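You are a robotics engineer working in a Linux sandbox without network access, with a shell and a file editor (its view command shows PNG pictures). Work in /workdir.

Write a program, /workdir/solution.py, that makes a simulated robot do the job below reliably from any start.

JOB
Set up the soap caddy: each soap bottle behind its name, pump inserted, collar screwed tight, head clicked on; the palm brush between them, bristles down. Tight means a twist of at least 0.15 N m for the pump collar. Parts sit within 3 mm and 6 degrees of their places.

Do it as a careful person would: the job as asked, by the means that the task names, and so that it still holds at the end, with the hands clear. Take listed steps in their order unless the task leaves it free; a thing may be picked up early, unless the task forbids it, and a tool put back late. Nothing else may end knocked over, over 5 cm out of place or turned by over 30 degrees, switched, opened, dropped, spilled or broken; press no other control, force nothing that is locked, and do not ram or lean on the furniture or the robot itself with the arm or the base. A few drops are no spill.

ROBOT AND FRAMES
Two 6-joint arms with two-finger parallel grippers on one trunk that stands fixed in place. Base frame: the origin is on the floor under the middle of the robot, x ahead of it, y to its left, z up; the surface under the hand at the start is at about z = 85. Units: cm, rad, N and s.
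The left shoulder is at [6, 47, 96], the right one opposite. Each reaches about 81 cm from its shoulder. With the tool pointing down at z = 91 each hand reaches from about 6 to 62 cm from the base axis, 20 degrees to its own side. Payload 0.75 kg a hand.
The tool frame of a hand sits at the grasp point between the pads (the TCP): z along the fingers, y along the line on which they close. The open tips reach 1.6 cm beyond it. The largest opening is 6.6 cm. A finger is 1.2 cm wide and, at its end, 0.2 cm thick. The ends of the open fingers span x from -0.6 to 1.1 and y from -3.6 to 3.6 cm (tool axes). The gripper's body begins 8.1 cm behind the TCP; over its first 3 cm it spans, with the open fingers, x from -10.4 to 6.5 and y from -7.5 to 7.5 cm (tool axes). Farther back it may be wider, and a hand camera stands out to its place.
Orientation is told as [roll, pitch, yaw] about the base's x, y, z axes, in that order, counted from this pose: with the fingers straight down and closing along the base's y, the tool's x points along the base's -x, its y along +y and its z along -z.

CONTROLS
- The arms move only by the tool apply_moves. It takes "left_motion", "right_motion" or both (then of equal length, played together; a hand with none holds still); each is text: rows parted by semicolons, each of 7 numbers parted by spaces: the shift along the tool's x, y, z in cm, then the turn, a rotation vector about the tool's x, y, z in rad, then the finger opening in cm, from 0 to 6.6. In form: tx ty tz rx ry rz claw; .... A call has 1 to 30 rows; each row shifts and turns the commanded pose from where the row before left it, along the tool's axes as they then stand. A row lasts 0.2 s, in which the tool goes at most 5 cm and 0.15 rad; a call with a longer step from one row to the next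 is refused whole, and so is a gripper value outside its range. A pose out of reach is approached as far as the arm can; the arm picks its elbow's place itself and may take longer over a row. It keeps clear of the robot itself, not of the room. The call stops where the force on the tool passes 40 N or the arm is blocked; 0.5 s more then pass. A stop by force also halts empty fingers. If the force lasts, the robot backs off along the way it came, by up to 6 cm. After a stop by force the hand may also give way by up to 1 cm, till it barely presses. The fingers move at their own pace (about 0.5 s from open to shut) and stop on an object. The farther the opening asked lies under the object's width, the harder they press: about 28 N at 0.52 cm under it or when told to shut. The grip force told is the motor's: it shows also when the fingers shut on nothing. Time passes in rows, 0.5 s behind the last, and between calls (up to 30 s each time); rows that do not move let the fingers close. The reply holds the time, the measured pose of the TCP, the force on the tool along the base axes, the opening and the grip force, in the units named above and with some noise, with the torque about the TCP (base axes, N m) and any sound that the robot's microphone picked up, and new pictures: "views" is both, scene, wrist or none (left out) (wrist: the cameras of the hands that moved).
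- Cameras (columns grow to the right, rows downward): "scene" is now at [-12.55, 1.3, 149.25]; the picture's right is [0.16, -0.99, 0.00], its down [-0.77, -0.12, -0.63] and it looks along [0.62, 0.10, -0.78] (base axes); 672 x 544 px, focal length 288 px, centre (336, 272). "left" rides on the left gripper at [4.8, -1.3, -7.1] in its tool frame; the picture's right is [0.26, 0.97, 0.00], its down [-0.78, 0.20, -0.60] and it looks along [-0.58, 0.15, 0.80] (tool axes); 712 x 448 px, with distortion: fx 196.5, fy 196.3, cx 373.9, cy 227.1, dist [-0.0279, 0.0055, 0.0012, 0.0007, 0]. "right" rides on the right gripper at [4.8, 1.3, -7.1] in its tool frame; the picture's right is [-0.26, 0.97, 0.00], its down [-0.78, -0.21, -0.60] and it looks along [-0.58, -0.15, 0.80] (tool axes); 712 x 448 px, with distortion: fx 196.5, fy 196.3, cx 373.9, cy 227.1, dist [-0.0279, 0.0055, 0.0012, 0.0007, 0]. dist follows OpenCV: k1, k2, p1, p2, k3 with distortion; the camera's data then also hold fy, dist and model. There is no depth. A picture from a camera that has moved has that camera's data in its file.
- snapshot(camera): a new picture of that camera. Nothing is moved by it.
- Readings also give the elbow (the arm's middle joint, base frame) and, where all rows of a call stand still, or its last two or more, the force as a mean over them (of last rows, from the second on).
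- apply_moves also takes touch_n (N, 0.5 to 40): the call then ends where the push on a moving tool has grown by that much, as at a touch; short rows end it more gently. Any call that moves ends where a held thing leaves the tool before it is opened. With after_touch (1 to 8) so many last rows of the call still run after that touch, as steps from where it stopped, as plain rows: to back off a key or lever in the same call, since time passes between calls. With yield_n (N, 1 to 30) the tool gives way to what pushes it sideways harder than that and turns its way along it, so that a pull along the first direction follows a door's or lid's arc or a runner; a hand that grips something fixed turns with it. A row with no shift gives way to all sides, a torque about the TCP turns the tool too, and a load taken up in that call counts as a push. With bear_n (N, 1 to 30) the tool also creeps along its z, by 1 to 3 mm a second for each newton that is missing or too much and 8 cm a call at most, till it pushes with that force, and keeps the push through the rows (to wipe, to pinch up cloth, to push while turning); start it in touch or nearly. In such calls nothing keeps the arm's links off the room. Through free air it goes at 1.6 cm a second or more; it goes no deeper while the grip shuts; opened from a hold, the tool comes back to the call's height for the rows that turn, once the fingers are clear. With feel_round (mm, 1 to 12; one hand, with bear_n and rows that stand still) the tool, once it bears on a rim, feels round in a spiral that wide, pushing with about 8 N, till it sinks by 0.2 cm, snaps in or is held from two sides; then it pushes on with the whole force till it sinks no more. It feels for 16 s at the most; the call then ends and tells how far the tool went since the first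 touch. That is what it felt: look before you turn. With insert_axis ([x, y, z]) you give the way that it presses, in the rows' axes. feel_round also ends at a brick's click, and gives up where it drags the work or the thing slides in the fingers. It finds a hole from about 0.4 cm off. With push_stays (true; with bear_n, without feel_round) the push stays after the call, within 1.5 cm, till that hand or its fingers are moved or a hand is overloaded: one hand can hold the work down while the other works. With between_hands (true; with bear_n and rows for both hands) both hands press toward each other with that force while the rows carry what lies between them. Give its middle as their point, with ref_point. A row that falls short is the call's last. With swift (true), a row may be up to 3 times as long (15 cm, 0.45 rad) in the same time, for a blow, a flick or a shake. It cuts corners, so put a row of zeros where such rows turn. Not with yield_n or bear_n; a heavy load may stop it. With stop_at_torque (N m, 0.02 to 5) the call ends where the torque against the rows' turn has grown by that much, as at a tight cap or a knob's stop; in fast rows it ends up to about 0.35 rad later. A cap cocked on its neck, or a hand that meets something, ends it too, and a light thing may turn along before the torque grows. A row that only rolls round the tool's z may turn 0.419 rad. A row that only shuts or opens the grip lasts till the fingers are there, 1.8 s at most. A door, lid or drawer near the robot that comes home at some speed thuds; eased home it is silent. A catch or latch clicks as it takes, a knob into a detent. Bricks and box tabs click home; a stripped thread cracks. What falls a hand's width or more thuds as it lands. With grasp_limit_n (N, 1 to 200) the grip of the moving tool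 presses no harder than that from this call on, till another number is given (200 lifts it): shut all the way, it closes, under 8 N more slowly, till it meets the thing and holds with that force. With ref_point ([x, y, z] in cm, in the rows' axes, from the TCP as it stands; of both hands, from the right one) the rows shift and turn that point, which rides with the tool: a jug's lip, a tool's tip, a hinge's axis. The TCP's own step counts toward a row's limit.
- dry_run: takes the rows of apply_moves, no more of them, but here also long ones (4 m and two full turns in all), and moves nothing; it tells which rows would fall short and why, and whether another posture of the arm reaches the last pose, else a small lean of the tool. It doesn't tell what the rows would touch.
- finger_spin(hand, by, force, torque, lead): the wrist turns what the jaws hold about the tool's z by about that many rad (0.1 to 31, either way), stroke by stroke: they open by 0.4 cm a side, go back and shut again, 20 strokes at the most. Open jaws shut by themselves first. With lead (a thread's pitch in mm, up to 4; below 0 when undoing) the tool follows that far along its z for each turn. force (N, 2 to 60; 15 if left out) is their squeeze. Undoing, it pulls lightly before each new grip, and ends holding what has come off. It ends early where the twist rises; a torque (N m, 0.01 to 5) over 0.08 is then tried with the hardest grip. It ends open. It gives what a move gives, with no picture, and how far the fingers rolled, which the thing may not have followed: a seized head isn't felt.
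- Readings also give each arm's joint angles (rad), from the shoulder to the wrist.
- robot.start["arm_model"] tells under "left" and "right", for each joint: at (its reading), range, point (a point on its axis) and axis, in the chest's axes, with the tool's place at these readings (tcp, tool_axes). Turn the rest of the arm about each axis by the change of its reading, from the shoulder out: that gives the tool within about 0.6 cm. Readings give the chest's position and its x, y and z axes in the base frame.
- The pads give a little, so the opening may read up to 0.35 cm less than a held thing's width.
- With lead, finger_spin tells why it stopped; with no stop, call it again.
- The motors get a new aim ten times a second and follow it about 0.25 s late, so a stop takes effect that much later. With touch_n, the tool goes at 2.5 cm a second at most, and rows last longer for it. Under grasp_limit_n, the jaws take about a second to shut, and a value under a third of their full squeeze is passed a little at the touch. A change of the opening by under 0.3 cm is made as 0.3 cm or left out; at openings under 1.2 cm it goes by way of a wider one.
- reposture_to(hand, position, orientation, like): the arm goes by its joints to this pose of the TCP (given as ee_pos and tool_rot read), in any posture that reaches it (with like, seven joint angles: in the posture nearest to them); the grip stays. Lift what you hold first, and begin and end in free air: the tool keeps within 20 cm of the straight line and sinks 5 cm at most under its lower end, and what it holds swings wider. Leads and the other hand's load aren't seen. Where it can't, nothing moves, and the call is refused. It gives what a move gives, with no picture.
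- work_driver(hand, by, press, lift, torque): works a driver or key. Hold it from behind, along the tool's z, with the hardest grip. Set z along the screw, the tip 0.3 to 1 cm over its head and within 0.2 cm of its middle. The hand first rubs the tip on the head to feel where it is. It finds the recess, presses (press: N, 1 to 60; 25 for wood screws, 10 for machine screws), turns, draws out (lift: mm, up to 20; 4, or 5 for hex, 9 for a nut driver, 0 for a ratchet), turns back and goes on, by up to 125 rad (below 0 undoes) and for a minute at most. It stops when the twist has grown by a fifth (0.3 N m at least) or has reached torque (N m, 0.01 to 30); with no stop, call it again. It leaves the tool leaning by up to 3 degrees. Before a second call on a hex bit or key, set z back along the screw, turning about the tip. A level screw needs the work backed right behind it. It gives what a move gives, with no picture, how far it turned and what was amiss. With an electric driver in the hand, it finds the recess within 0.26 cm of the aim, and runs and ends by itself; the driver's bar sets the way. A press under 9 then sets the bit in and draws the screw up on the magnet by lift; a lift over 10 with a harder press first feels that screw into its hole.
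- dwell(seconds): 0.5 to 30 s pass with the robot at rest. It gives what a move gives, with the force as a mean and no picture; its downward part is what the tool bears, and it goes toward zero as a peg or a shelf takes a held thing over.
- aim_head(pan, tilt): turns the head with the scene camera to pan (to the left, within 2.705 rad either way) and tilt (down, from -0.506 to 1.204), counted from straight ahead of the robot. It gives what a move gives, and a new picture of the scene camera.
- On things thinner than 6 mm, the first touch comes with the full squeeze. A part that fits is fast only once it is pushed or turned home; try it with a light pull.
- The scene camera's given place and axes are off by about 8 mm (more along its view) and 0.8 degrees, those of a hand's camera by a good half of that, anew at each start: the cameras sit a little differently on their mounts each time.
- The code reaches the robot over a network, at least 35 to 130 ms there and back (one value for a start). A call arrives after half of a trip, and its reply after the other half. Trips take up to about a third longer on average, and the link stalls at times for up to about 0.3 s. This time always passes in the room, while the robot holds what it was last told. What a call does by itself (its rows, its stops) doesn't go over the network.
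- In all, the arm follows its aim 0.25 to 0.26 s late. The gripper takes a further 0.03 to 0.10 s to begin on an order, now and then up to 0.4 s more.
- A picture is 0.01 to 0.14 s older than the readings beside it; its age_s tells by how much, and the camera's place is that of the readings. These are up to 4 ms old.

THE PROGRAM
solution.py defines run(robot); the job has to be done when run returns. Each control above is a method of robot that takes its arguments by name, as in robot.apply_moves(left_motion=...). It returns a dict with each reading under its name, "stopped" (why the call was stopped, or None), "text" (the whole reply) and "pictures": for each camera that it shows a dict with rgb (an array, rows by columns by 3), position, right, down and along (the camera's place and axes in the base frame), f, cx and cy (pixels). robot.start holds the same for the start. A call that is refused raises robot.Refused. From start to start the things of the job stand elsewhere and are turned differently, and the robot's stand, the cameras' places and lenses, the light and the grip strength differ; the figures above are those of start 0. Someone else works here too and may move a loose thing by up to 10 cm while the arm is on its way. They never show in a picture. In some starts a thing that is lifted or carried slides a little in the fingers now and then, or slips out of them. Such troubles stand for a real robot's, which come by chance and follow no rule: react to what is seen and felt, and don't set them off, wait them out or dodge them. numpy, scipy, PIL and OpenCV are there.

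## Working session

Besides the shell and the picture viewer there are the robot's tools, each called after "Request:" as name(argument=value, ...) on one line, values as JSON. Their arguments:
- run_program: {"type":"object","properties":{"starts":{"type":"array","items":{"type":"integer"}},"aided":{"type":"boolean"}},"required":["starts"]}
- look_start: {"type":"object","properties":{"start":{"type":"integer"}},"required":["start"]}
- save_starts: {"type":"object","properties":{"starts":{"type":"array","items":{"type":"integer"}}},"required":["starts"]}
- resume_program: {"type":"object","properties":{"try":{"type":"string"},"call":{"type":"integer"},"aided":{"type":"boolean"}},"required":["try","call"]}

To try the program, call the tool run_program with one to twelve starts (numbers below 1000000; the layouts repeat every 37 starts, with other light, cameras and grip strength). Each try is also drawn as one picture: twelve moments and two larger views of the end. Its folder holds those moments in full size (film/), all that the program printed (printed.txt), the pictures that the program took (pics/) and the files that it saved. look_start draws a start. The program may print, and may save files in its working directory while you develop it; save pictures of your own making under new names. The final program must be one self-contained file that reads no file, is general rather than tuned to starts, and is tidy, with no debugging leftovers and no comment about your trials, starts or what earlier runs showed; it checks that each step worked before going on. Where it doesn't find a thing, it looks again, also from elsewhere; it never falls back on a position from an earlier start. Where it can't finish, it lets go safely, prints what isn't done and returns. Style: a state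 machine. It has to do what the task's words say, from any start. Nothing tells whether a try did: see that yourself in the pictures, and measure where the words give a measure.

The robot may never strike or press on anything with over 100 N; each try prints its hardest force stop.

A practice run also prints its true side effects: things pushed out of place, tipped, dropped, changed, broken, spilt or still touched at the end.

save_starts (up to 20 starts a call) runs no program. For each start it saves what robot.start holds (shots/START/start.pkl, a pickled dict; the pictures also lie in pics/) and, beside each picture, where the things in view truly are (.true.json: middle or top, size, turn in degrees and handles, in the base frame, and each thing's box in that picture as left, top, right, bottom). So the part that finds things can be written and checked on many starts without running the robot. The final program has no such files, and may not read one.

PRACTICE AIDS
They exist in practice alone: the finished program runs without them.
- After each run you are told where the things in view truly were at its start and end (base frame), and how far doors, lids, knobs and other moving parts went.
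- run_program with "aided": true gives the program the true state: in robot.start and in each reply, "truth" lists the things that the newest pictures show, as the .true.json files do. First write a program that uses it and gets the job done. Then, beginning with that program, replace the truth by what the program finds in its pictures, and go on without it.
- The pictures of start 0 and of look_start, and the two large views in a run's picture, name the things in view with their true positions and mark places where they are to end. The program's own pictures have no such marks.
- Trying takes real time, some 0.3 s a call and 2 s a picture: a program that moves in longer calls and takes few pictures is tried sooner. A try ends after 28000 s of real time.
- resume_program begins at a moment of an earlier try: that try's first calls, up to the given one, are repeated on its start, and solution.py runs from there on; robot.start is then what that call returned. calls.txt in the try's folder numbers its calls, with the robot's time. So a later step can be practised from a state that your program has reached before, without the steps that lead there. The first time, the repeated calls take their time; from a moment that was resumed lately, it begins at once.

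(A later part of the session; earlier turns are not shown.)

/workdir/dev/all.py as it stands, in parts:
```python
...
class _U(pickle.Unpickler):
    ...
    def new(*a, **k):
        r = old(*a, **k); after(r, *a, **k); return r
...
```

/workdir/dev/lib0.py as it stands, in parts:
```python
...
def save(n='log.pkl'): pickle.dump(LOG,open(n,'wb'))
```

```bash
cd /workdir && cat src/b_arm.py && cat dev/seq.py && cat dev/mont.py | head -30
```

```text
# ---------------------------------------------------------------- arms

MOVING_JOINTS = [0, 1, 3, 4, 5, 6]
JOINT_PLAY = np.radians([0.32, 0.72, 0.40, 0.14, 0.14, 0.16])
JOINT_STIFFNESS = np.array([50.0, 265.0, 250.0, 40.0, 60.0, 15.0])
OPEN, SHUT = 6.6, 0.3
# Cross sections of a finger: z, least and most x, and its inner and outer face beyond half the opening.
FINGER = np.array([[1.6, -0.35, 0.9, 0.0, 0.3], [-1.5, -1.3, 1.7, 0.2, 1.5], [-4.0, -2.1, 2.3, 0.4, 2.6],
                   [-5.2, -2.5, 3.0, 0.5, 2.9], [-6.0, -2.4, 2.7, 0.55, 2.9], [-8.1, -2.4, 2.5, 0.55, 2.9]])


class Setback(Exception):
    """A step did not go as planned."""


class Shortfall(Setback):
    """A hand touched nothing, but did not get to where it was sent."""


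def finger_corners(section, gap, side):
    z, least, most, inner, outer = section
    return np.array([[x, side * (gap / 2 + y), z] for x in (least, most) for y in (inner, outer)])


class Arm:
    """Kinematics and motion of one arm. Poses are true poses; joints are as the motors read them."""

    def __init__(self, robot, name):
        self.robot, self.name = robot, name
        model = robot.start["arm_model"][name]
        shoulder, elbow, wrist = np.array(model["point"])[[1, 3, 5]]
        self.shoulder = shoulder + robot.start["chest position"]
        self.side, self.sense = np.sign(shoulder[1]), np.sign(model["axis"][0][2])
        self.upper, self.fore, self.hand = norm(elbow - shoulder), norm(wrist - elbow), norm(model["tcp"] - wrist)
        self.bend = np.arctan2(cross(UP, elbow - shoulder) @ model["axis"][1], (elbow - shoulder)[2]) - model["at"][1]
        self.limits = np.array(model["range"])[MOVING_JOINTS]
        point, axes = self.chain(np.array(model["at"])[MOVING_JOINTS])[:2]
        camera = View(robot.start["pictures"][name])
        self.given_mount = (camera.position - point) @ axes, axes.T @ camera.axes
        # Joint offsets, shift of the arm's foot, shift and turn of the camera on its mount.
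        self.errors = np.zeros(15)
        self.opening, self.partner, self.heard, self.mishaps, self.whites = OPEN, None, "", [], []
        self.read(robot.start)
        self.forget_command()
        self.view_in(robot.start)

    # Kinematics, for one set of joint angles or for arrays of them

    def chain(self, joints):
        """The TCP's pose and the joints' pivots and axes for exact joint angles."""
        waist, shoulder, elbow, twist, pitch, roll = np.moveaxis(joints, -1, 0)
        base = about_z(self.sense * waist)
        forearm = base @ about_y(shoulder + elbow) @ about_z(self.sense * twist)
        tool = forearm @ about_y(pitch) @ about_z(self.sense * roll)
        elbow_at = self.shoulder + self.upper * (base @ about_y(shoulder + self.bend))[..., 2]
        wrist_at = elbow_at + self.fore * forearm[..., 2]
        pivots = np.broadcast_arrays(self.shoulder, self.shoulder, elbow_at, wrist_at, wrist_at, wrist_at)
        hinges = (self.sense * base[..., 2], base[..., 1], base[..., 1],
                  self.sense * forearm[..., 2], forearm[..., 1], self.sense * tool[..., 2])
        return wrist_at + self.hand * tool[..., 2], tool, np.stack(pivots, -2), np.stack(hinges, -2)

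    def true_chain(self, joints):
        point, axes, pivots, hinges = self.chain(joints + self.errors[:6])
        return point + self.errors[6:9], axes, pivots + self.errors[6:9], hinges

    def pose(self, joints=None):
        return self.true_chain(self.joints if joints is None else joints)[:2]

    def mount(self):
        return self.given_mount[0] + self.errors[9:12], turn(self.errors[12:15]) @ self.given_mount[1]

    def camera_pose(self, joints):
        (point, axes), (offset, rotation) = self.pose(joints), self.mount()
        return point + axes @ offset, axes @ rotation

    def reach(self, wrist):
        """The first three exact joint angles that take the wrist to a point, or as near as it gets."""
        x, y, z = np.moveaxis(wrist - self.shoulder, -1, 0)
        cosine = (x * x + y * y + z * z - self.upper ** 2 - self.fore ** 2) / (2 * self.upper * self.fore)
        fold = np.arccos(np.clip(cosine, -1, 1))
        spread = np.arctan2(self.fore * np.sin(fold), self.upper + self.fore * np.cos(fold))
        return self.sense * np.arctan2(y, x), np.arctan2(np.hypot(x, y), z) - spread - self.bend, fold + self.bend

    def solve(self, points, axes, seed=np.zeros(6)):
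        """Joint paths through rows of poses, with the wrist turning on smoothly from the seed."""
        waist, shoulder, elbow = self.reach(points - self.errors[6:9] - self.hand * axes[..., 2])
        wrist = inverse(about_z(self.sense * waist) @ about_y(shoulder + elbow)) @ axes

        def continued(angles, first, period):
            return np.unwrap(np.concatenate([np.full_like(angles[..., :1], first), angles], -1), period=period)[..., 1:]

        bearing = self.sense * np.arctan2(wrist[..., 1, 2], wrist[..., 0, 2])
        twist = continued(bearing, seed[3], np.pi)
        pitch = np.arccos(np.clip(wrist[..., 2, 2], -1, 1)) * np.cos(twist - bearing)
        roll = self.sense * np.arctan2(wrist[..., 2, 1], -wrist[..., 2, 0]) + twist - bearing
        roll = continued(roll, seed[5], 2 * np.pi)
        return np.stack([waist, shoulder, elbow, twist, pitch, roll], -1) - self.errors[:6]

    def postures(self, points, axes, seed=np.zeros(6)):
        """Joints for poses that do not follow one another."""
        return self.solve(points[..., None, :], axes[..., None, :, :], seed)[..., 0, :]

    def strain(self, joints):
        """How awkward postures are: zero at ease, more where motions have failed, infinite where unworkable."""
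        room = np.minimum(joints - self.limits[:, 0], self.limits[:, 1] - joints).min(-1)
        elbow, pitch = joints[..., 2], np.abs(joints[..., 4] + self.errors[4] / 2) - abs(self.errors[4] / 2)
        awkward = ramp(room, 0.4, 0.1) + 3 * ramp(elbow, 1.0, 0.4) ** 2 + 2 * ramp(pitch, 0.5, 0.15) ** 2
        for mishap in self.mishaps:
            awkward = awkward + 1.5 * ramp(np.linalg.norm(joints - mishap, axis=-1), 0.8, 0.2)
        return np.where((room > 0.06) & (elbow > 0.46) & (pitch > 0.2), awkward, np.inf)

    def span(self):
        """How far apart the fingers will be in the next motion: as ordered, or as what they hold keeps them."""
        return self.opening or self.gap

    def heading_to(self, point):
        return np.arctan2(point[..., 1] - self.shoulder[1], point[..., 0] - self.shoulder[0])

    def line(self, point, axes, seed=None, step=1.0):
        """Joint path along a straight line to a pose."""
        seed = self.joints if seed is None else seed
        at, at_axes = self.pose(seed)
        rotation = turn_vector(axes @ at_axes.T)
        count = int(max(1, np.ceil(norm(point - at) / step), np.ceil(norm(rotation) / 0.1)))
        shares = np.arange(1, count + 1)[:, None] / count
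        turned = Rotation.from_rotvec(shares * rotation).as_matrix() @ at_axes
        path = self.solve(at + shares * (point - at), turned, seed)
        if norm(self.pose(path[-1])[0] - point) > 0.5 or np.abs(np.diff(np.vstack([seed, path]), axis=0)).max() > 0.7:
            raise Setback("the arm cannot follow a straight line here")
        return path

    def sweep(self, start, goal):
        """Joint path that turns all joints evenly to the goal. Through a straight wrist, only its pitch changes."""
        stops, path = [start, goal], []
        if start[4] * goal[4] < 0:
            straight = start + (goal - start) * start[4] / (start[4] - goal[4])
            stops[1:1] = [straight + 0.22 * np.sign(end[4]) * np.eye(6)[4] for end in stops]
        for first, last in zip(stops, stops[1:]):
            points, axes = self.pose(np.linspace(first, last, 7))
            size = max(np.linalg.norm(np.diff(points, axis=0), axis=1).max() / 3.5,
                       np.linalg.norm(turn_vector(axes[1:] @ inverse(axes[:-1])), axis=1).max() / 0.11)
            count = int(max(1, np.ceil(6 * size), np.ceil(np.abs(last - first).max() / 0.15)))
            path.append(np.linspace(first, last, count + 1)[1:])
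        return np.vstack(path)

    # Readings

    def read(self, reply):
        self.reply, name = reply, self.name
        self.gap = reply[name + "_finger_gap"]
        self.force = np.array(reply.get(name + "_mean force", reply[name + "_wrist_force"]))
        self.torque = np.array(reply[name + "_ft_torque"])
        self.joints = np.array(reply[name + "_joint angles"])[MOVING_JOINTS]
        if self.joints[2] > 0.7:
            wrist = reply[name + "_ee_pos"] - self.hand * self.chain(self.joints)[1][:, 2]
            self.joints[:3] = (self.joints[:3] + self.reach(wrist)) / 2

    def note(self, reply):
        """Take in the reply to a motion; it is a setback if that was cut short."""
        self.read(reply)
        self.partner.read(reply)
        self.heard += str(reply.get("heard", ""))
        if reply["stopped"] or "out of reach" in reply["text"]:
            if "left the tool" not in reply["text"]:
                self.mishaps.append(self.goal)
            self.forget_command()
            raise Setback(reply["stopped"]) if reply["stopped"] else Shortfall(f"the {self.name} hand fell short")
        return reply

    def call(self, rows, **options):
        return self.note(self.robot.apply_moves(**{self.name + "_motion": ";".join(rows)}, **options))

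    def view_in(self, reply):
        """The hand camera's view in a reply, with the hand's own fingers struck from it."""
        view = View(reply["pictures"][self.name], self.whites[:10])
        self.whites.append(view.white)
        view.arm, view.joints = self, self.joints
        view.position, view.axes = self.camera_pose(self.joints)
        point, axes = self.pose()
        for side, (near, far) in product((-1, 1), zip(FINGER, FINGER[1:])):
            corners = np.vstack([finger_corners(section, self.gap, side) for section in np.linspace(near, far, 6)])
            view.free[view.cover(point + corners @ axes.T, 4)] = 0
        self.lens = view
        return view

    def look(self):
        return self.view_in(self.call([f"0 0 0 0 0 0 {self.opening:.2f}"], views="wrist"))

    # Motion. The command is the goal, plus the lag that the joints' friction takes up, plus a load.

    def send(self, rows):
        for first in range(0, len(rows), 30):
            self.call(rows[first:first + 30])

    def forget_command(self):
        self.goal, self.lag, self.load, self.run = self.joints, np.zeros(6), np.zeros(6), np.zeros(6)

    def rows(self, aims):
        """Rows that take the command through these joint angles."""
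        points, axes = self.chain(np.array(aims))[:2]
        rows = []
        for shift, frame, rotation in zip(np.diff(points, axis=0), axes, turn_vector(inverse(axes[:-1]) @ axes[1:])):
            count = int(max(1, np.ceil(norm(shift) / 4.8), np.ceil(norm(rotation) / 0.145)))
            for k in range(count):
                values = *(shift @ frame @ turn(rotation * k / count) / count), *rotation / count, self.opening
                rows.append(" ".join(f"{value:.5f}" for value in values))
        return rows

    def anchor(self):
        """Count on from where the arm has got to, so that its sag is made up for."""
        slack = np.clip(self.goal + self.lag - self.joints, -JOINT_PLAY, JOINT_PLAY)
        self.goal, self.lag = self.joints, np.where(np.abs(self.run) > 0.03, self.lag, slack)

    def follow(self, path, rest=0, touching=False, push=0.0):
        """Run along a joint path, bearing down with a push in newtons."""
        if not touching:
            self.anchor()
        aims = [self.goal + self.lag + self.load]
        for joints in path:
            step = np.where(np.abs(joints - self.goal) > 0.0008, joints - self.goal, 0.0)
            self.lag = np.where(step != 0, np.sign(step) * JOINT_PLAY, self.lag)
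            self.goal, self.run = self.goal + step, np.where(step * self.run < 0, 0.0, self.run) + step
            point, _, pivots, hinges = self.true_chain(self.goal)
            self.load = -push * cross(hinges, point - pivots)[:, 2] / 100 / JOINT_STIFFNESS
            aims.append(self.goal + self.lag + self.load)
        self.send(self.rows(aims + aims[-1:] * rest))

    def travel(self, path):
        """Run along a long joint path. A straight wrist is crossed from rest, by the pitch joint alone."""
        path = path[np.r_[np.abs(path[:-1, 4]) > 0.2, True]]
        for stretch in np.split(path, np.flatnonzero(path[1:, 4] * path[:-1, 4] < 0) + 1):
            if stretch[0, 4] * self.joints[4] < 0.02:
                self.follow(np.linspace(self.joints, np.r_[self.joints[:4], stretch[0, 4], self.joints[5]], 5)[1:])
            self.follow(stretch)
        (point, axes), (goal, goal_axes) = self.pose(), self.pose(path[-1])
        if norm(point - goal) > 2.5 or angle_between(axes, goal_axes) > 0.2:
            raise Shortfall(f"the {self.name} hand has not arrived")

    def relax(self):
        """Take the command back to where the arm is, so that it presses on nothing."""
        aims = np.linspace(self.goal + self.lag + self.load, self.joints, 3)
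        self.forget_command()
        self.send(self.rows(aims))

    def settle(self, point, axes, level=0.1, height=0.2, tries=5):
        """Creep up on a pose till the readings agree with it."""
        for _ in range(tries):
            at, at_axes = self.pose()
            if norm((at - point)[:2]) < level and abs((at - point)[2]) < height and angle_between(axes, at_axes) < 0.02:
                break
            self.follow(self.line(point, axes), rest=1)

    def grip(self, opening):
        self.opening = opening
        self.send([f"0 0 0 0 0 0 {opening:.2f}"] * 3)
import sys,glob
from PIL import Image,ImageDraw
d=sys.argv[1]; a,b=int(sys.argv[2]),int(sys.argv[3])
fs=sorted(glob.glob(d+'/pics/*_scene.png'),key=lambda f:int(f.split('/')[-1].split('_')[0]))
print([f.split('/')[-1].split('_')[0] for f in fs])
fs=fs[a:b]
W=Image.new('RGB',(5*360,((len(fs)+4)//5)*300))
for i,f in enumerate(fs):
    t=Image.open(f).convert('RGB').crop((336-70,272-100,336+110,272+50)).resize((360,300),Image.LANCZOS)
    ImageDraw.Draw(t).text((4,4),f.split('/')[-1],fill=(255,255,0)); W.paste(t,((i%5)*360,(i//5)*300))
W.save('dev/seq.png')
import json,pickle,sys,cv2,numpy as np
ims=[]
for s in map(int,sys.argv[2:]):
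    d=pickle.load(open(f'shots/{s}/start.pkl','rb'))
    p=d['pictures']['scene']
    T=json.load(open(f'shots/{s}/pics/000_scene.true.json'))['things']
    c=[t for t in T if t['name']=='soap caddy'][0]['box']
    cx,cy=(c[0]+c[2])//2,(c[1]+c[3])//2
    im=cv2.getRectSubPix(p['rgb'],(260,130),(cx,cy))
    im=cv2.resize(im,None,fx=3,fy=3,interpolation=cv2.INTER_CUBIC)
    cv2.putText(im,str(s),(5,25),0,1,(255,255,0),2)
    ims.append(im)
rows=[np.hstack(ims[i:i+2]) for i in range(0,len(ims),2)]
cv2.imwrite(sys.argv[1],np.vstack(rows)[...,::-1])
```

```bash
cd /workdir && awk '$2>540 && $2<1100' runs/051_start1050/calls.txt | awk '{printf "%s:%s%s ", $1,$2, ($4=="snapshot"?"S":"")} END {print ""}'; ls runs/051_start1050/pics/*.png | xargs -n1 basename | sed 's/.png//; s/_left/l/; s/_right/r/; s/_scene/s/' | tr '\n' ' ' | cut -c1-1500
```

```text
310:541.8 311:542.6 312:545.0 313:545.8 314:547.7 315:548.5 316:549.8 317:550.9 318:552.0 319:553.4 320:554.8 321:556.2 322:557.2 323:558.4 324:559.2 325:560.4 326:561.4 327:562.8 328:564.0 329:565.4 330:566.8 331:568.2 332:569.2 333:570.2 334:571.6 335:572.6 336:573.4 337:575.0 338:580.3 339:580.4S 340:584.3 341:585.1 342:587.3 343:588.1 344:589.8 345:591.2 346:592.0 347:594.4 348:595.4 349:596.8 350:597.6 351:600.4 352:601.8 353:602.6 354:604.4 355:605.2 356:606.9 357:607.7 358:609.0 359:610.0 360:611.0 361:612.0 362:613.0 363:614.0 364:615.0 365:616.4 366:617.8 367:619.2 368:620.6 369:621.8 370:623.2 371:624.6 372:626.0 373:627.4 374:628.8 375:630.2 376:631.6 377:633.0 378:634.4 379:635.6 380:636.8 381:638.2 382:639.2 383:640.0 384:641.7 385:644.8 386:644.9S 387:651.3 388:652.1 389:655.0 390:655.8 391:657.9 392:659.4 393:660.2 394:662.4 395:663.8 396:664.5 397:666.1 398:669.2 399:670.0 400:671.1 401:672.2 402:673.2 403:674.6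 404:676.0 405:677.0 406:678.4 407:679.4 408:680.2 409:681.7 410:685.4 411:685.5S 412:691.2 413:692.0 414:693.5 415:694.3 416:695.4 417:696.8 418:697.6 419:699.1 420:700.5 421:701.3 422:702.6 423:705.0 424:705.8 425:707.3 426:708.1 427:709.7 428:710.5 429:711.8 430:713.0 431:714.0 432:715.4 433:716.6 434:717.8 435:719.3 436:720.5 437:721.5 438:722.9 439:723.9 440:724.7 441:726.2 442:729.9 443:729.9S 444:738.0 445:738.8 446:741.3 447:742.3 448:743.3 449:744.7 450:745.7 451:750.3 452:751.1 453:753.2 454:754.2 455:755.6 456:762.2 457:763.8 458:764.8 459:766.2 460:770.9 461:772.3 462:778.9 463:780.5 464:781.6 465:783.0 466:787.6 467:789.0 468:795.6 469:797.2 470:798.2 471:799.6 472:804.2 473:805.6 474:812.2 475:813.8 476:814.8 477:816.2 478:820.8 479:822.2 480:828.9 481:830.5 482:831.5 483:832.9 484:837.6 485:838.6 486:840.0 487:841.8 488:843.4 489:845.0 490:846.6 491:848.2 492:849.8 493:851.4 494:853.0 495:854.0 496:855.4 497:856.8 498:861.0 499:862.0 500:863.4 501:865.0 502:871.0 503:871.1S 504:875.7 505:876.5 506:879.1 507:879.9 508:881.0 509:882.4 510:883.2 511:885.1 512:886.1 513:887.1 514:888.5 515:889.3 516:890.6 517:892.8 518:893.6 519:895.4 520:896.1 521:898.1 522:898.9 523:900.2 524:901.3 525:902.7 526:904.1 527:905.5 528:906.9 529:908.4 530:909.4 531:911.0 532:912.2 533:913.0 534:914.6 535:918.8 536:918.9S 537:927.3 538:928.1 539:934.7 540:935.5 541:936.3 542:943.0 543:944.4 544:945.2 545:950.0 546:950.8 547:969.4 548:970.2 549:972.3 550:973.1 551:977.7 552:978.5 553:983.2 554:984.0 555:995.2 556:996.0 557:1001.0 558:1001.8 559:1008.6 560:1009.8 561:1010.6 562:1012.8 563:1013.6 564:1030.7 565:1034.2 566:1035.0 567:1037.0 568:1037.8 569:1042.5 570:1043.3 571:1047.9 572:1048.7 573:1061.3 574:1064.2 575:1065.0 576:1071.2 577:1072.0 578:1078.6 579:1085.2 580:1086.0 581:1086.8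 582:1092.3 583:1093.2 
000l 000r 000s 004s 007l 009l 012l 014l 017l 020l 022l 025l 028l 032r 035r 037r 040r 042r 045r 047r 051r 054r 057s 058s 060l 063l 066l 070l 073l 076l 078l 093l 097s 099l 1000r 1002r 1004r 1007r 1010l 1012l 1015l 1017l 1019s 1021l 1023l 1025l 1028l 102l 1031l 1034l 1036l 1038l 1051l 1054s 1056r 1058r 1061r 1064r 1067r 1070s 1072s 1074r 1075s 1077r 107l 1091s 1093r 1095r 1097r 1099r 1101r 1104r 1107r 1109r 1112l 1114l 1117l 1120l 1123l 1125l 1127l 1137l 1138s 1140l 114l 1155s 1157l 1159l 1161l 1163l 1165l 1167l 1169l 1171l 1173l 1175l 1178l 1181l 1184l 1194s 1196l 1198l 1200l 1202l 1204l 1206l 1208l 120l 1210l 1212l 1214l 1217l 1220l 1224s 1226l 1227s 1229l 123l 1246s 127l 151l 157s 159l 161l 164l 169l 172l 174l 176l 194l 197s 201r 209l 331s 333l 337l 340l 346l 352l 354l 356l 365l 378l 381s 383r 385r 388r 392r 395r 397r 399r 426r 430s 432r 434r 437r 440r 443r 453r 456s 458l 460l 463l 466l 469l 471l 473l 486l 489s 491l 498r 552s 554r 556r 559r 564r 567r 569r 571r 582r 586s 588r 591r 594r 596r 599r 601r 603r 605r 607r 609r 612r 614r 618r 620r 622r 624r 627l 629l 634l 636l 639r 641r 644r 646r 650l 652l 654l 657l 660r 663r 665r 667r 671l 673l 675l 677l 680r 682r 684r 687r 690l 694l 697l 699l 701l 703l 705l 707l 710r 712r 716r 718r 721l 723l 726l 728l 730s 732l 735l 738l 740l 743r 745r 748r 750r 754r 757r 759r 762r 764r 766r 769r 771r 774r 777r 779r 781r 784l 786l 788l 791l 794r 798r 800r 802r 806l 809l 812l 814l 817r 820r 823r 825r 828l 830l 832l 834l 837r 840r 842r 844r 847l 850l 
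```

```bash
cd /workdir && cat > dev/pp.py <<'EOF'
import sys,glob
from PIL import Image,ImageDraw
import numpy as np
d=sys.argv[1]; names=sys.argv[2:]
full={'l':'left','r':'right','s':'scene'}
cols=3 if len(names)>4 else 2
w,h=600,378
W=Image.new('RGB',(cols*w,((len(names)+cols-1)//cols)*h))
for i,n in enumerate(names):
    f=f"{d}/pics/{n[:-1]}_{full[n[-1]]}.png"
    im=Image.open(f).convert('RGB')
    if n[-1]=='s': im=im.crop((336-130,272-95,336+130,272+69))
    a=(255*(np.array(im.resize((w,h),Image.LANCZOS))/255.)**.75).astype(np.uint8)
    t=Image.fromarray(a); ImageDraw.Draw(t).text((4,4),n,fill=(255,255,0)); W.paste(t,((i%cols)*w,(i//cols)*h))
W.save('dev/pp.png')
EOF
python3 dev/pp.py runs/051_start1050 552s 564r 569r 571r 582r 586s 588r 591r 594r
```

```text
(no output)
```

View /workdir/dev/pp.png

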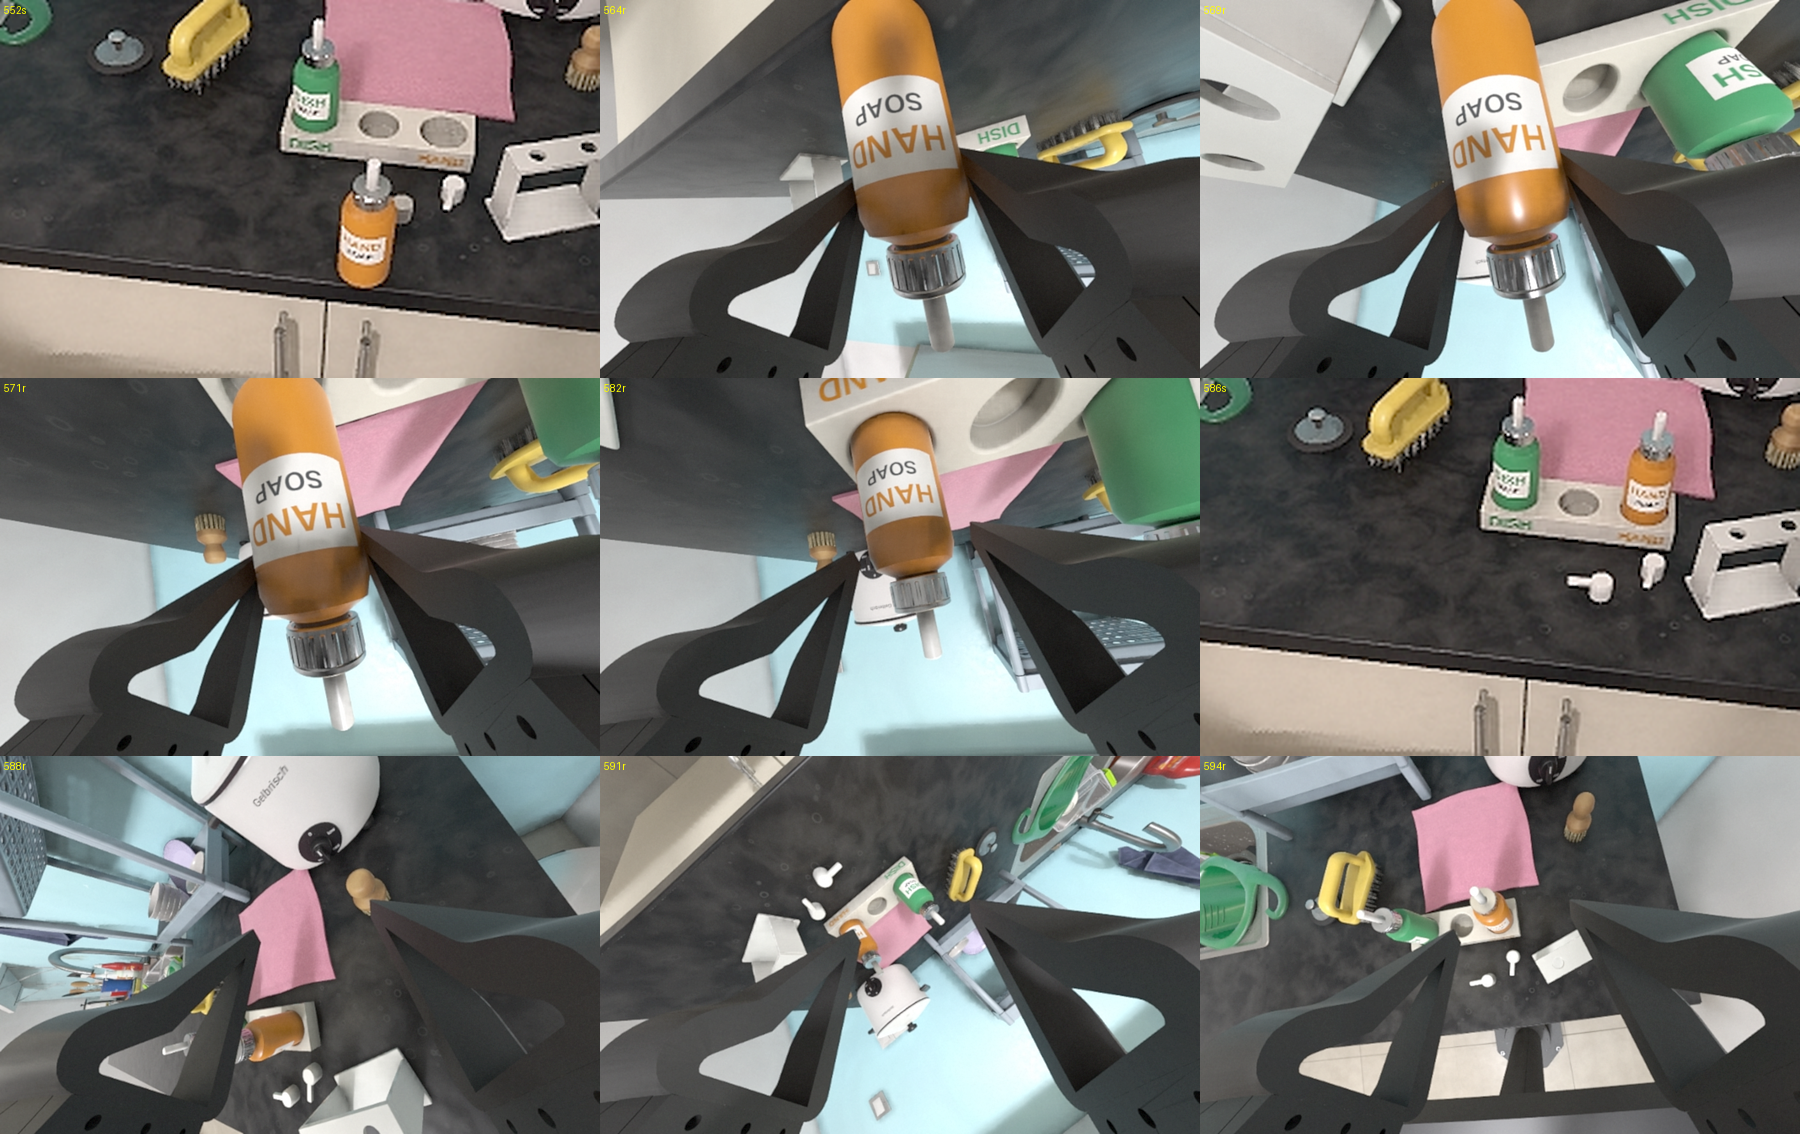

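```bash
cd /workdir && cat src/c_things.py
```

```text
# ---------------------------------------------------------------- things

class Colour(NamedTuple):
    """Log ratios of red and of blue to green, the brightness at which it starts, and a telling channel mix."""
    red: tuple
    blue: tuple
    bright: tuple
    mix: tuple = (0.25, 0.5, 0.25)


WHITE = Colour((-0.1, 0.16), (-0.24, 0.08), (85, 130))
CHROME = Colour((-0.25, 0.3), (-0.4, 0.2), (65, 115))
GREEN = Colour((-1.5, -0.35), (-0.75, -0.25), (30, 50), (-1.5, 1.5, 0.0))
ORANGE = Colour((0.36, 0.8), (-2.0, -0.68), (50, 80), (1.0, 0.0, -1.0))
YELLOW = Colour((0.02, 0.26), (-1.1, -0.62), (60, 90), (0.5, 0.5, -1.0))
WOOD = Colour((0.16, 0.36), (-0.58, -0.28), (42, 68), (1.0, 0.0, -1.25))


class Shape:
    """A body of revolution (heights and radii) with boxes on it (middle and half size), in its own axes.

    rings: edges on its end faces (height, radius, and whether the face lies inside or outside).
    two_way: it may be darker or brighter than what is behind it. bright_top: only its top stands out."""

    def __init__(self, colour, profile=(), boxes=(), rings=(), two_way=False, bright_top=False):
        self.colour, self.rings, self.two_way, self.bright_top = colour, rings, two_way, bright_top
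        self.boxes = np.array(boxes, float).reshape(-1, 2, 3)
        self.profile = np.array([(profile[0][0], 0), *profile, (profile[-1][0], 0)] if profile else []).reshape(-1, 2)
        around = np.linspace(0, 2 * np.pi, 12, endpoint=False)
        self.pieces = [np.vstack([circle(z, r, around) for z, r in np.linspace(a, b, int(norm(b - a) / 1.5) + 2)])
                       for a, b in zip(self.profile, self.profile[1:]) if b[0] > a[0]]
        self.pieces += [box_points(middle, half, 1.5) for middle, half in self.boxes]
        self.skin = np.unique(np.vstack(self.pieces).round(3), axis=0)
        self.height = self.skin[:, 2].max()
        self.radius = np.linalg.norm(self.skin[:, :2], axis=1).max()

    def distance(self, points):
        """Signed distance of points from the surface."""
        nearest = np.full(len(points), np.inf)
        if len(self.profile):
            flat = np.c_[points[:, 2], np.hypot(points[:, 0], points[:, 1])]
            offsets, edges = flat[:, None] - self.profile[:-1], np.diff(self.profile, axis=0)
            share = np.clip((offsets * edges).sum(-1) / (edges ** 2).sum(-1), 0, 1)
            nearest = np.sqrt(((offsets - share[..., None] * edges) ** 2).sum(-1).min(1))
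            nearest[flat[:, 1] < np.interp(flat[:, 0], *self.profile.T, left=-1, right=-1)] *= -1
        for middle, half in self.boxes:
            beyond = np.abs(points - middle) - half
            nearest = np.minimum(nearest, np.linalg.norm(np.maximum(beyond, 0), axis=1) + np.minimum(beyond.max(1), 0))
        return nearest

    def outline(self, eye, step):
        """Points, tangents and outward directions of the edges that show from the eye."""
        rings = [arc(z, r, np.arange(0, 2 * np.pi, step / r), (0, way)) for z, r, way in self.rings
                 if self.bright_top or unit(eye - z * UP)[2] * (z - self.height / 2) > 0.1]
        parts = [box_outline(eye, middle, half, step, self.bright_top) for middle, half in self.boxes]
        if self.bright_top:
            return join(parts + rings)
        points, tangents, outward = join(parts + list(revolved_outline(self.profile, eye, step)))
        beside, sight = points + 0.12 * outward, unit(eye - points)
        line = beside[:, None] + np.linspace(-1, 1, 41)[:, None] ** 3 * 11 * sight[:, None]
        bare = self.distance(line.reshape(-1, 3)).reshape(line.shape[:2]).min(1) > 0
        return join([(points[bare], tangents[bare], outward[bare])] + rings)


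def join(outlines):
    return tuple(np.vstack(column) for column in zip([NOTHING] * 3, *outlines))


def circle(z, radius, angles):
    return np.c_[radius * np.cos(angles), radius * np.sin(angles), np.full(len(angles), z)]


def arc(z, radius, angles, normal):
    return circle(z, radius, angles), circle(0, 1, angles + np.pi / 2), circle(*normal, angles)


def box_points(middle, half, step):
    """Points on the faces of a box."""
    grid = np.stack(np.meshgrid(*[np.linspace(-1, 1, int(2 * size / step) + 2) for size in half]), -1).reshape(-1, 3)
    return middle + grid[np.abs(grid).max(1) > 0.999] * half


def box_outline(eye, middle, half, step, whole_top):
    """The silhouette of a box, and if asked all edges of its top face."""
    eye, parts = eye - middle, []
    for a in range(3):
        b, c = (a + 1) % 3, (a + 2) % 3
        along = np.arange(-half[a] + step * 0.7, half[a] - step / 2, step)
        for sign_b, sign_c in ((-1, -1), (-1, 1), (1, -1), (1, 1)):
            corner = sign_b * np.eye(3)[b] + sign_c * np.eye(3)[c]
            on_top = whole_top and corner[2] > 0
            if on_top or (sign_b * eye[b] > half[b]) != (sign_c * eye[c] > half[c]):
                parts.append(np.broadcast_arrays(middle + corner * half + along[:, None] * np.eye(3)[a],
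                                                 np.eye(3)[a], unit(corner - on_top * UP)))
    return join(parts)


def revolved_outline(profile, eye, step):
    edges = np.diff(profile, axis=0)
    normals = unit(np.c_[-edges[:, 1], edges[:, 0]])
    away, toward = norm(eye[:2]), np.arctan2(eye[1], eye[0])
    for k, ((z, r), edge, (lift, flare)) in enumerate(zip(profile, edges, normals)):
        cosine = (r - lift * (eye[2] - z) / flare) / away if flare > 1e-3 else 2.0
        if abs(cosine) < 1:
            shares = np.arange(step / 2, norm(edge), step)[:, None] / norm(edge)
            for angle in toward + np.array([[-1], [1]]) * np.arccos(cosine):
                along = circle(*edge, angle)
                yield (circle(z, r, angle) + shares * along, np.repeat(unit(along), len(shares), 0),
                       np.repeat(circle(lift, flare, angle), len(shares), 0))
        if k:
            angles = np.arange(0, 2 * np.pi, step / r)
            sight = eye - circle(z, r, angles)
            below, above = ((circle(*normal, angles) * sight).sum(1) > 0 for normal in normals[k - 1:k + 1])
            yield arc(z, r, angles[below != above], unit(normals[k - 1] + normals[k]))


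BOTTLE_PROFILE = [(0.0, 2.5), (0.15, 2.6), (8.3, 2.6), (9.35, 2.48), (10.2, 1.3), (11.48, 1.3), (11.58, 1.2)]
SHAPES = {
    "caddy": Shape(WHITE, boxes=[[(0, 0, 1.55), (10.98, 3.49, 1.39)]], bright_top=True),
    "stand": Shape(WHITE, boxes=[[(0, 0, 0.25), (5.5, 3.0, 0.25)], [(0, 0, 9.1), (5.5, 1.8, 0.3)],
                                 [(5.3, 0, 4.6), (0.2, 1.8, 4.3)], [(-5.3, 0, 4.6), (0.2, 1.8, 4.3)]], two_way=True),
    "scrubber": Shape(YELLOW, boxes=[[(0, 0, 3.0), (7.9, 2.6, 0.6)], [(0, 0, 5.9), (6.0, 1.1, 2.3)]]),
    "dish bottle": Shape(GREEN, BOTTLE_PROFILE),
    "hand bottle": Shape(ORANGE, BOTTLE_PROFILE),
    "brush": Shape(WOOD, [(0.0, 2.05), (3.1, 2.25), (4.25, 1.2), (4.6, 1.2), (5.9, 1.65), (6.9, 1.6), (7.4, 1.0)]),
    "collar": Shape(CHROME, [(0.0, 1.7), (1.8, 1.7)], rings=[(1.8, 1.68, 1), (1.8, 0.58, -1)], bright_top=True),
    "fallen collar": Shape(CHROME, [(0.0, 1.7), (1.8, 1.7)], two_way=True,
                           rings=[(1.8, 1.68, 1), (1.8, 0.58, -1), (0.0, 1.68, 1), (0.0, 1.42, -1)]),
    "head": Shape(WHITE, [(0.0, 1.19), (2.0, 1.19), (2.19, 1.0)], [[(2.28, 0, 1.7), (1.3, 0.38, 0.32)]],
                  rings=[(0.0, 0.63, -1)], two_way=True),
    "insert": Shape(WHITE, [(0.0, 0.31), (4.7, 0.31), (5.7, 0.75), (8.5, 0.75), (8.5, 1.25), (8.8, 1.25),
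                            (8.8, 0.55), (12.0, 0.55), (12.1, 0.46)], two_way=True),
}


class Thing:
    """A thing's kind and pose (the middle of its foot, and its axes), and the things that it carries."""

    turned = 0.0       # how far it has been screwed on
    fast = False       # screwed tight or clicked on
    set_aside = False  # taken from its place to be worked on
    unseen = 0         # how many close looks in a row have missed it
    seat = None        # where its foot belongs in the thing that carries it
    trace = None       # its outline as it showed when a hand took it

    def __init__(self, kind, foot, axes=np.eye(3), fallen=False):
        self.kind, self.foot, self.axes, self.fallen = kind, np.array(foot, float), axes, fallen
        self.carries = []

    def entry_in(self, table):
        return table.get("fallen " * self.fallen + self.kind, table.get(self.kind))

    @property
    def shape(self):
        return self.entry_in(SHAPES)

    def at(self, local):
        return self.foot + np.asarray(local, float) @ self.axes.T

    def local(self, points):
        return (points - self.foot) @ self.axes

    def on_axis(self, height):
        return self.at([0, 0, height])

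    def middle(self):
        return self.on_axis(self.shape.height / 2)

    def surface(self):
        return self.at(self.shape.skin)

    def lowest(self):
        return self.surface()[:, 2].min()

    def tilt(self):
        return float(np.arccos(np.clip(self.axes[2, 2], -1, 1)))

    def family(self):
        return [self] + [thing for child in self.carries for thing in child.family()]

    def part(self, kind):
        return next((thing for thing in self.family() if thing.kind == kind), None)

    def part_at(self, seat):
        return next((part for part in self.carries if norm(part.seat - seat) < 1.5), None)

    def place(self, foot, axes):
        """Give the thing a new pose; what it carries goes along, and back to the middle of its seat."""
        for child in self.carries:
            child.place(foot + axes @ child.seat, axes @ self.axes.T @ child.axes)
        self.foot, self.axes = foot, axes

    def straighten(self, foot):
        self.place(foot, about_z(np.arctan2(self.axes[1, 0], self.axes[0, 0]) * bool(len(self.shape.boxes))))

    def take(self, part, seat):
        """Carry a part, upright, in a seat."""
        self.carries = [other for other in self.carries if other is not part] + [part]
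        part.seat, part.fallen = np.array(seat, float), False
        part.straighten(self.at(seat))

    def moved(self, shift=(0, 0, 0), rotation=np.eye(3), pivot=None):
        """A bare copy, shifted, and turned about a height on its axis."""
        other, centre = copy(self), self.middle() if pivot is None else self.on_axis(pivot)
        other.foot, other.axes = centre + shift + rotation @ (self.foot - centre), rotation @ self.axes
        other.carries = []
        return other

    def cover(self, view):
        """Mask of the pixels that the thing takes up in a view."""
        return np.any([view.cover(self.at(piece), 2) for piece in self.shape.pieces], 0)

    def distance(self, points, within):
        """Signed distance of points from the thing, capped at a limit."""
        local, distances = self.local(points), np.zeros(points.shape[:-1]) + within
        near = ((np.hypot(local[..., 0], local[..., 1]) < self.shape.radius + within)
                & (np.abs(local[..., 2] - self.shape.height / 2) < self.shape.height / 2 + within))
        distances[near] = np.minimum(self.shape.distance(local[near]), distances[near])
        return distances

    def outline(self, view, others=(), step=None):
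        """The edges that show in a view, less those that other things hide."""
        step = step or max(0.1, min(0.4, self.shape.radius / 8))
        edges = self.trace or self.shape.outline(self.local(view.position), step)
        points, tangents, outward = (part @ self.axes.T for part in edges)
        points = points + self.foot
        sight = view.position - points
        depths = np.minimum(0.2 + np.linspace(0, 5, 56) ** 2, np.linalg.norm(sight, axis=1)[:, None])
        line = (points + 0.1 * outward)[:, None] + depths[..., None] * unit(sight)[:, None]
        # Below its middle, chrome mirrors the counter and does not stand out from it.
        bare = (points[:, 2] > self.middle()[2] - 0.3) | (self.shape.colour is not CHROME)
        for other in others:
            bare &= other.distance(line, 0.2).min(1) > 0.1
        return points[bare], tangents[bare], outward[bare]


# ---------------------------------------------------------------- fitting things to pictures

def find_edges(image, pixels, normals, reach, two_way):
    """Strongest fall (or change) of the image along each normal: the edge pixels and their contrast."""
    steps = np.arange(-reach - 1.5, reach + 1.51, 0.5)
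    profile = sample(image, pixels[:, None] + steps[None, :, None] * normals[:, None])
    fall, steps = profile[:, :-4] - profile[:, 4:], steps[2:-2]
    if two_way:
        fall = np.sqrt(np.mean(fall ** 2, -1))
    peaks = fall[:, 1:-1] * (fall[:, 1:-1] >= np.maximum(fall[:, :-2], fall[:, 2:]))
    rows, best = np.arange(len(pixels)), np.argmax(peaks * np.exp(-0.5 * (steps[1:-1] / reach) ** 2), 1)
    before, peak, after = (fall[rows, best + k] for k in range(3))
    shift = steps[best + 1] + 0.25 * np.clip((before - after) / np.minimum(before - 2 * peak + after, -1e-6), -2, 2)
    return pixels + shift[:, None] * normals, peaks[rows, best]


def in_picture(view, outline):
    """The part of an outline that is in a picture, thinned out to what its pixels resolve."""
    spaced = np.unique((view.project(outline[0]) / 1.5).round() @ [10000, 1], return_index=True)[1]
    return [part[spaced[view.sees(outline[0][spaced])]] for part in outline]


def match_edges(view, thing, others, reach, contrast=10):
    """Match a thing's outline to edges. Returns points with their edge pixels and normals, and how many are in view."""
    points, tangents, outward = in_picture(view, thing.outline(view, others))
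    pixels, normals = view.outline(points, tangents, outward)
    two_way = thing.shape.two_way or bool(thing.trace)
    image = view.colour if two_way else view.tint(thing.shape.colour)
    edges, strength = find_edges(image, pixels, normals, reach, two_way)
    good = (strength > contrast) & (sample(view.free, edges) > 0.99)
    return (points[good], edges[good], normals[good]), len(points)


def misfit_of(view, points, edges, normals):
    """How many pixels each point lies outside its edge, and the gradient of that in space."""
    pixels = view.project(points)
    gradient = [((view.project(points + 0.01 * axis) - pixels) * normals).sum(1) * 100 for axis in np.eye(3)]
    return ((pixels - edges) * normals).sum(1), np.stack(gradient, 1)


def traced(thing, view):
    """A bare copy of a thing, with an outline that is bent to the edges which it shows in a view."""
    points, tangents, outward = in_picture(view, thing.outline(view, thing.family()[1:], 0.06))
    pixels, normals = view.outline(points, tangents, outward)
    edges, strength = find_edges(view.colour, pixels, normals, 4, True)
    misfit, gradient = misfit_of(view, points, edges, normals)
    points = points - gradient * (misfit / (gradient ** 2).sum(1))[:, None]
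    good = (strength > 12) & ((sample(view.grain(0.3), edges) * doubled(*normals.T)).sum(1) > 0.15)
    other = thing.moved()
    other.trace = thing.local(points[good]), tangents[good] @ thing.axes, outward[good] @ thing.axes
    return other


def robust_weights(misfit, scale):
    return 1.0 / (1.0 + (misfit / scale) ** 2)


def uncovered(view, things):
    """The usable part of a picture, less what these things take up."""
    free = view.free.copy()
    for thing in things:
        free[thing.cover(view)] = 0
    return free


def search(view, free, trials, extent):
    """Shift trial poses of a thing over a level range. Returns scored poses, best first, that don't overlap."""
    shape, distance = trials[0].shape, norm(trials[0].middle() - view.position)
    pixel = distance / view.focal[0]
    step = max(min(0.4, max(extent) / 15), shape.radius / 12 * min(1, max(extent) / 4), 1.3 * pixel)
    shifts = np.array(list(product(*(step * np.arange(-(size // step), size // step + 1) for size in extent), [0])))
    like, blur, edgewise = view.likeness(shape.colour), max(0.7, 0.5 * step / pixel), trials[0].fallen
    field, body = (view.grain(0.6 * blur) if edgewise else -slope_of(like, blur)) * free[..., None], like * free
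    found = []
    for trial in trials:
        points, _, outward = trial.outline(view)
        core = (points - 0.3 * outward)[::max(1, len(points) // 14)]
        fill = sample(body, view.project(core + shifts[:, None])).mean(1)
        hopeful, fill = shifts[fill > 0.2], fill[fill > 0.2]
        tiles = np.round(hopeful / (distance / (3 if edgewise else 6))) @ [1000, 1, 0]
        for tile in np.unique(tiles):
            group = hopeful[tiles == tile]
            outline = trial.moved(group.mean(0)).outline(view, step=max(2.5 * pixel, shape.radius / 10))
            if len(outline[0]) < 6:
                continue
            pixels = view.project(outline[0] + (group - group.mean(0))[:, None])
            normals = view.outline(*outline)[1]
            falls = (sample(field, pixels) * (doubled(*normals.T) if edgewise else normals)).sum(-1)
            scores = 0.8 * np.clip(falls, -0.5, 0.9).mean(1) + 0.2 * fill[tiles == tile]
            found += [(scores[k], trial, group[k]) for k in np.argsort(-scores)[:25]]
    best = []
    for score, trial, shift in sorted(found, key=lambda entry: -entry[0])[:1500]:
        if len(best) < 6 and all(norm(trial.middle() + shift - other.middle()) > 3.0 for _, other in best):
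            best.append((float(score), trial.moved(shift)))
    return best


def support(thing, views, others):
    """How well the views bear a pose out, from 0 to 1: by its edges, its colour, and how much of it they show."""
    edges, colours, shown = [], [], []
    for view in views:
        outline = in_picture(view, thing.outline(view, others, 0.15))
        pixels, normals = view.outline(*outline)
        misses = np.linalg.norm(find_edges(view.colour, pixels, normals, 3, True)[0] - pixels, axis=1)
        edges.append((sample(view.grain(0.3), pixels) * doubled(*normals.T)).sum(1) * robust_weights(misses, 1.5))
        colours.append(sample(view.likeness(thing.shape.colour), view.project(outline[0] - 0.3 * outline[2])))
        shown.append(min(1.0, 4 * len(pixels) / len(thing.outline(view, (), 0.15)[0])))
    edge, colour = (np.concatenate(values).sum() / max(1, sum(map(len, values))) for values in (edges, colours))
    return edge * ramp(colour, 0.0, 0.4) * min(1.0, 1.4 * np.mean(shown))


def narrowing(first):
    """How many pixels away edges are sought, round by round."""
    return [reach for reach in (18, 13, 9, 6, 4, 3, 2, 2) if reach <= first]


def fit(thing, views, others, spread, frame=np.eye(3), pivot=None, reaches=narrowing(6)):
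    """Settle a copy of a thing on the edges in the views. Returns the share of its outline that fits, and the copy.

    spread: how far it may shift along, and turn about, the frame's axes; it turns about the height pivot.
    The share is low if the last view disagrees, since the thing may have been moved after the others."""
    spread = np.r_[spread, 0.3] + 1e-5
    change, share = np.zeros(7), 0.0
    for reach in reaches:
        normal, pull, seen, met = np.diag(spread ** -2.0), change / spread ** 2, 0, 0
        centre = thing.middle() if pivot is None else thing.on_axis(pivot)
        for view in views:
            matches, count = match_edges(view, thing, others, reach)
            points, (misfit, gradient) = matches[0], misfit_of(view, *matches)
            misfit = misfit + change[6]
            jacobian = np.c_[gradient @ frame, cross(points - centre, gradient) @ frame, np.ones(len(points))]
            weighted = jacobian.T * robust_weights(misfit, reach / 3) * 0.5
            normal, pull = normal + weighted @ jacobian, pull + weighted @ misfit
            seen, met = seen + count, met + (np.abs(misfit) < 1.3).sum()
        step = -np.linalg.solve(normal, pull)
        thing = thing.moved(frame @ step[:3], turn(frame @ step[3:6]), pivot)
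        latest = (np.abs(misfit) < 1.3).sum() / count if count > 25 else 1.0
        change, share = change + step, min(met / max(seen, 25), latest + 0.2)
    return share, thing
```

View /workdir/runs/051_start1054/film.png

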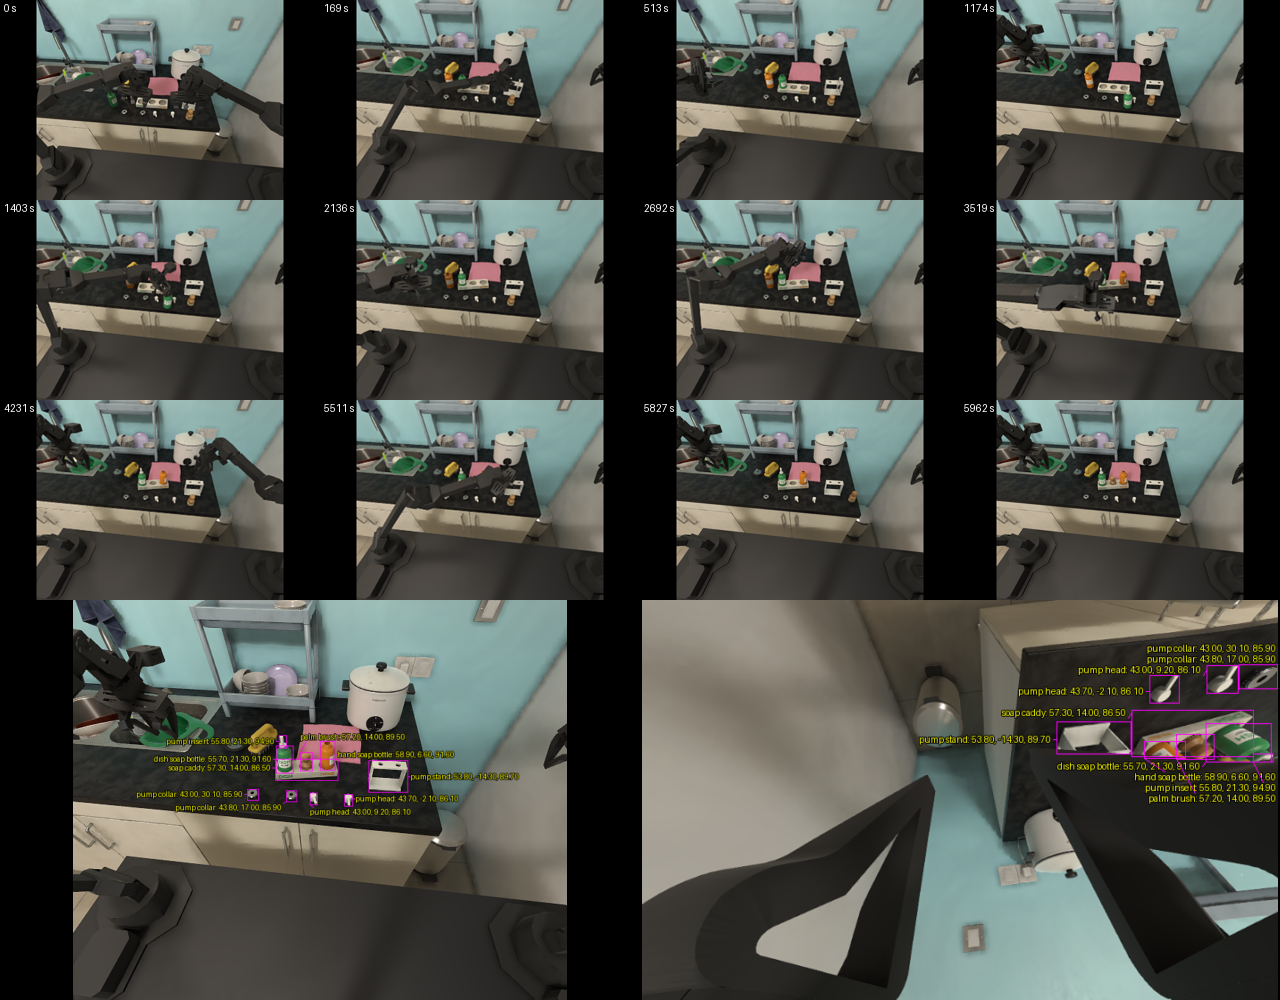

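```bash
cd /workdir && ls runs/051_start1054/pics/*.png | xargs -n1 basename | sort -n | sed 's/.png//; s/_left/l/; s/_right/r/; s/_scene/s/' | tr '\n' ' ' | cut -c1-900
```

```text
000l 000r 000s 004s 007l 009l 012l 014l 017l 020l 024l 027l 029l 033r 036r 038r 041r 043r 047r 050r 052r 055r 058s 059s 061l 064l 067l 071l 074l 077l 079l 093l 096s 098l 101l 106l 111l 116l 118s 120l 150s 153l 155l 159l 161l 164l 166l 168l 170l 174r 176r 178r 181r 186l 188l 190l 192l 195l 197l 199l 201l 204l 206l 208l 211l 216r 218r 220r 222r 226l 229l 231l 233l 236l 238l 240l 242l 246r 248r 250r 252r 256l 258l 260l 262l 265l 267l 269l 271l 274l 276l 278l 280l 284r 286r 288r 290r 294l 296l 298l 301l 305s 307l 309l 312l 315l 318l 327l 330s 332r 334r 337r 342r 345r 347r 349r 372r 376s 378l 380l 383l 389s 391l 393l 396l 401s 403l 405l 408l 413s 415l 417l 420l 430s 432l 434l 437l 443s 445l 447l 450l 460s 462l 464l 467l 477s 479l 481l 484l 489s 491l 495l 499s 501l 503l 505l 507l 509l 511l 514l 516l 519l 523l 527s 529l 531l 534l 537l 539l 541l 543l 545l 550l 552l 554l 556l 559l 562l 564l 566l 
```

```bash
cd /workdir && python3 dev/pp.py runs/051_start1054 101l 106l 111l 116l 118s 120l 150s 153l 155l; awk '$2>150 && $2<260' runs/051_start1054/calls.txt | awk '{printf "%s:%s%s ", $1,$2, ($4=="snapshot"?"S":"")} END {print ""}'
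```

```text
69:151.1 70:152.0 71:153.0 72:154.3 73:155.3 74:156.1 75:157.6 76:160.2 77:160.2S 78:165.9 79:166.7 80:169.0 81:169.8 82:172.6 83:174.0 84:175.9 85:177.3 86:178.1 87:190.5 88:191.9 89:192.6 90:195.4 91:196.5 92:197.9 93:200.4 94:201.2 95:201.3S 96:203.7 97:204.5 98:205.6 99:206.6 100:207.9 101:209.3 102:210.7 103:212.0 104:213.4 105:214.7 106:216.1 107:217.4 108:218.8 109:220.1 110:221.5 111:222.9 112:224.3 113:225.6 114:227.0 115:228.5 116:229.8 117:231.2 118:232.5 119:233.5 120:234.4 121:235.8 122:237.6 123:240.3 124:240.4S 125:257.4 126:258.1 
```

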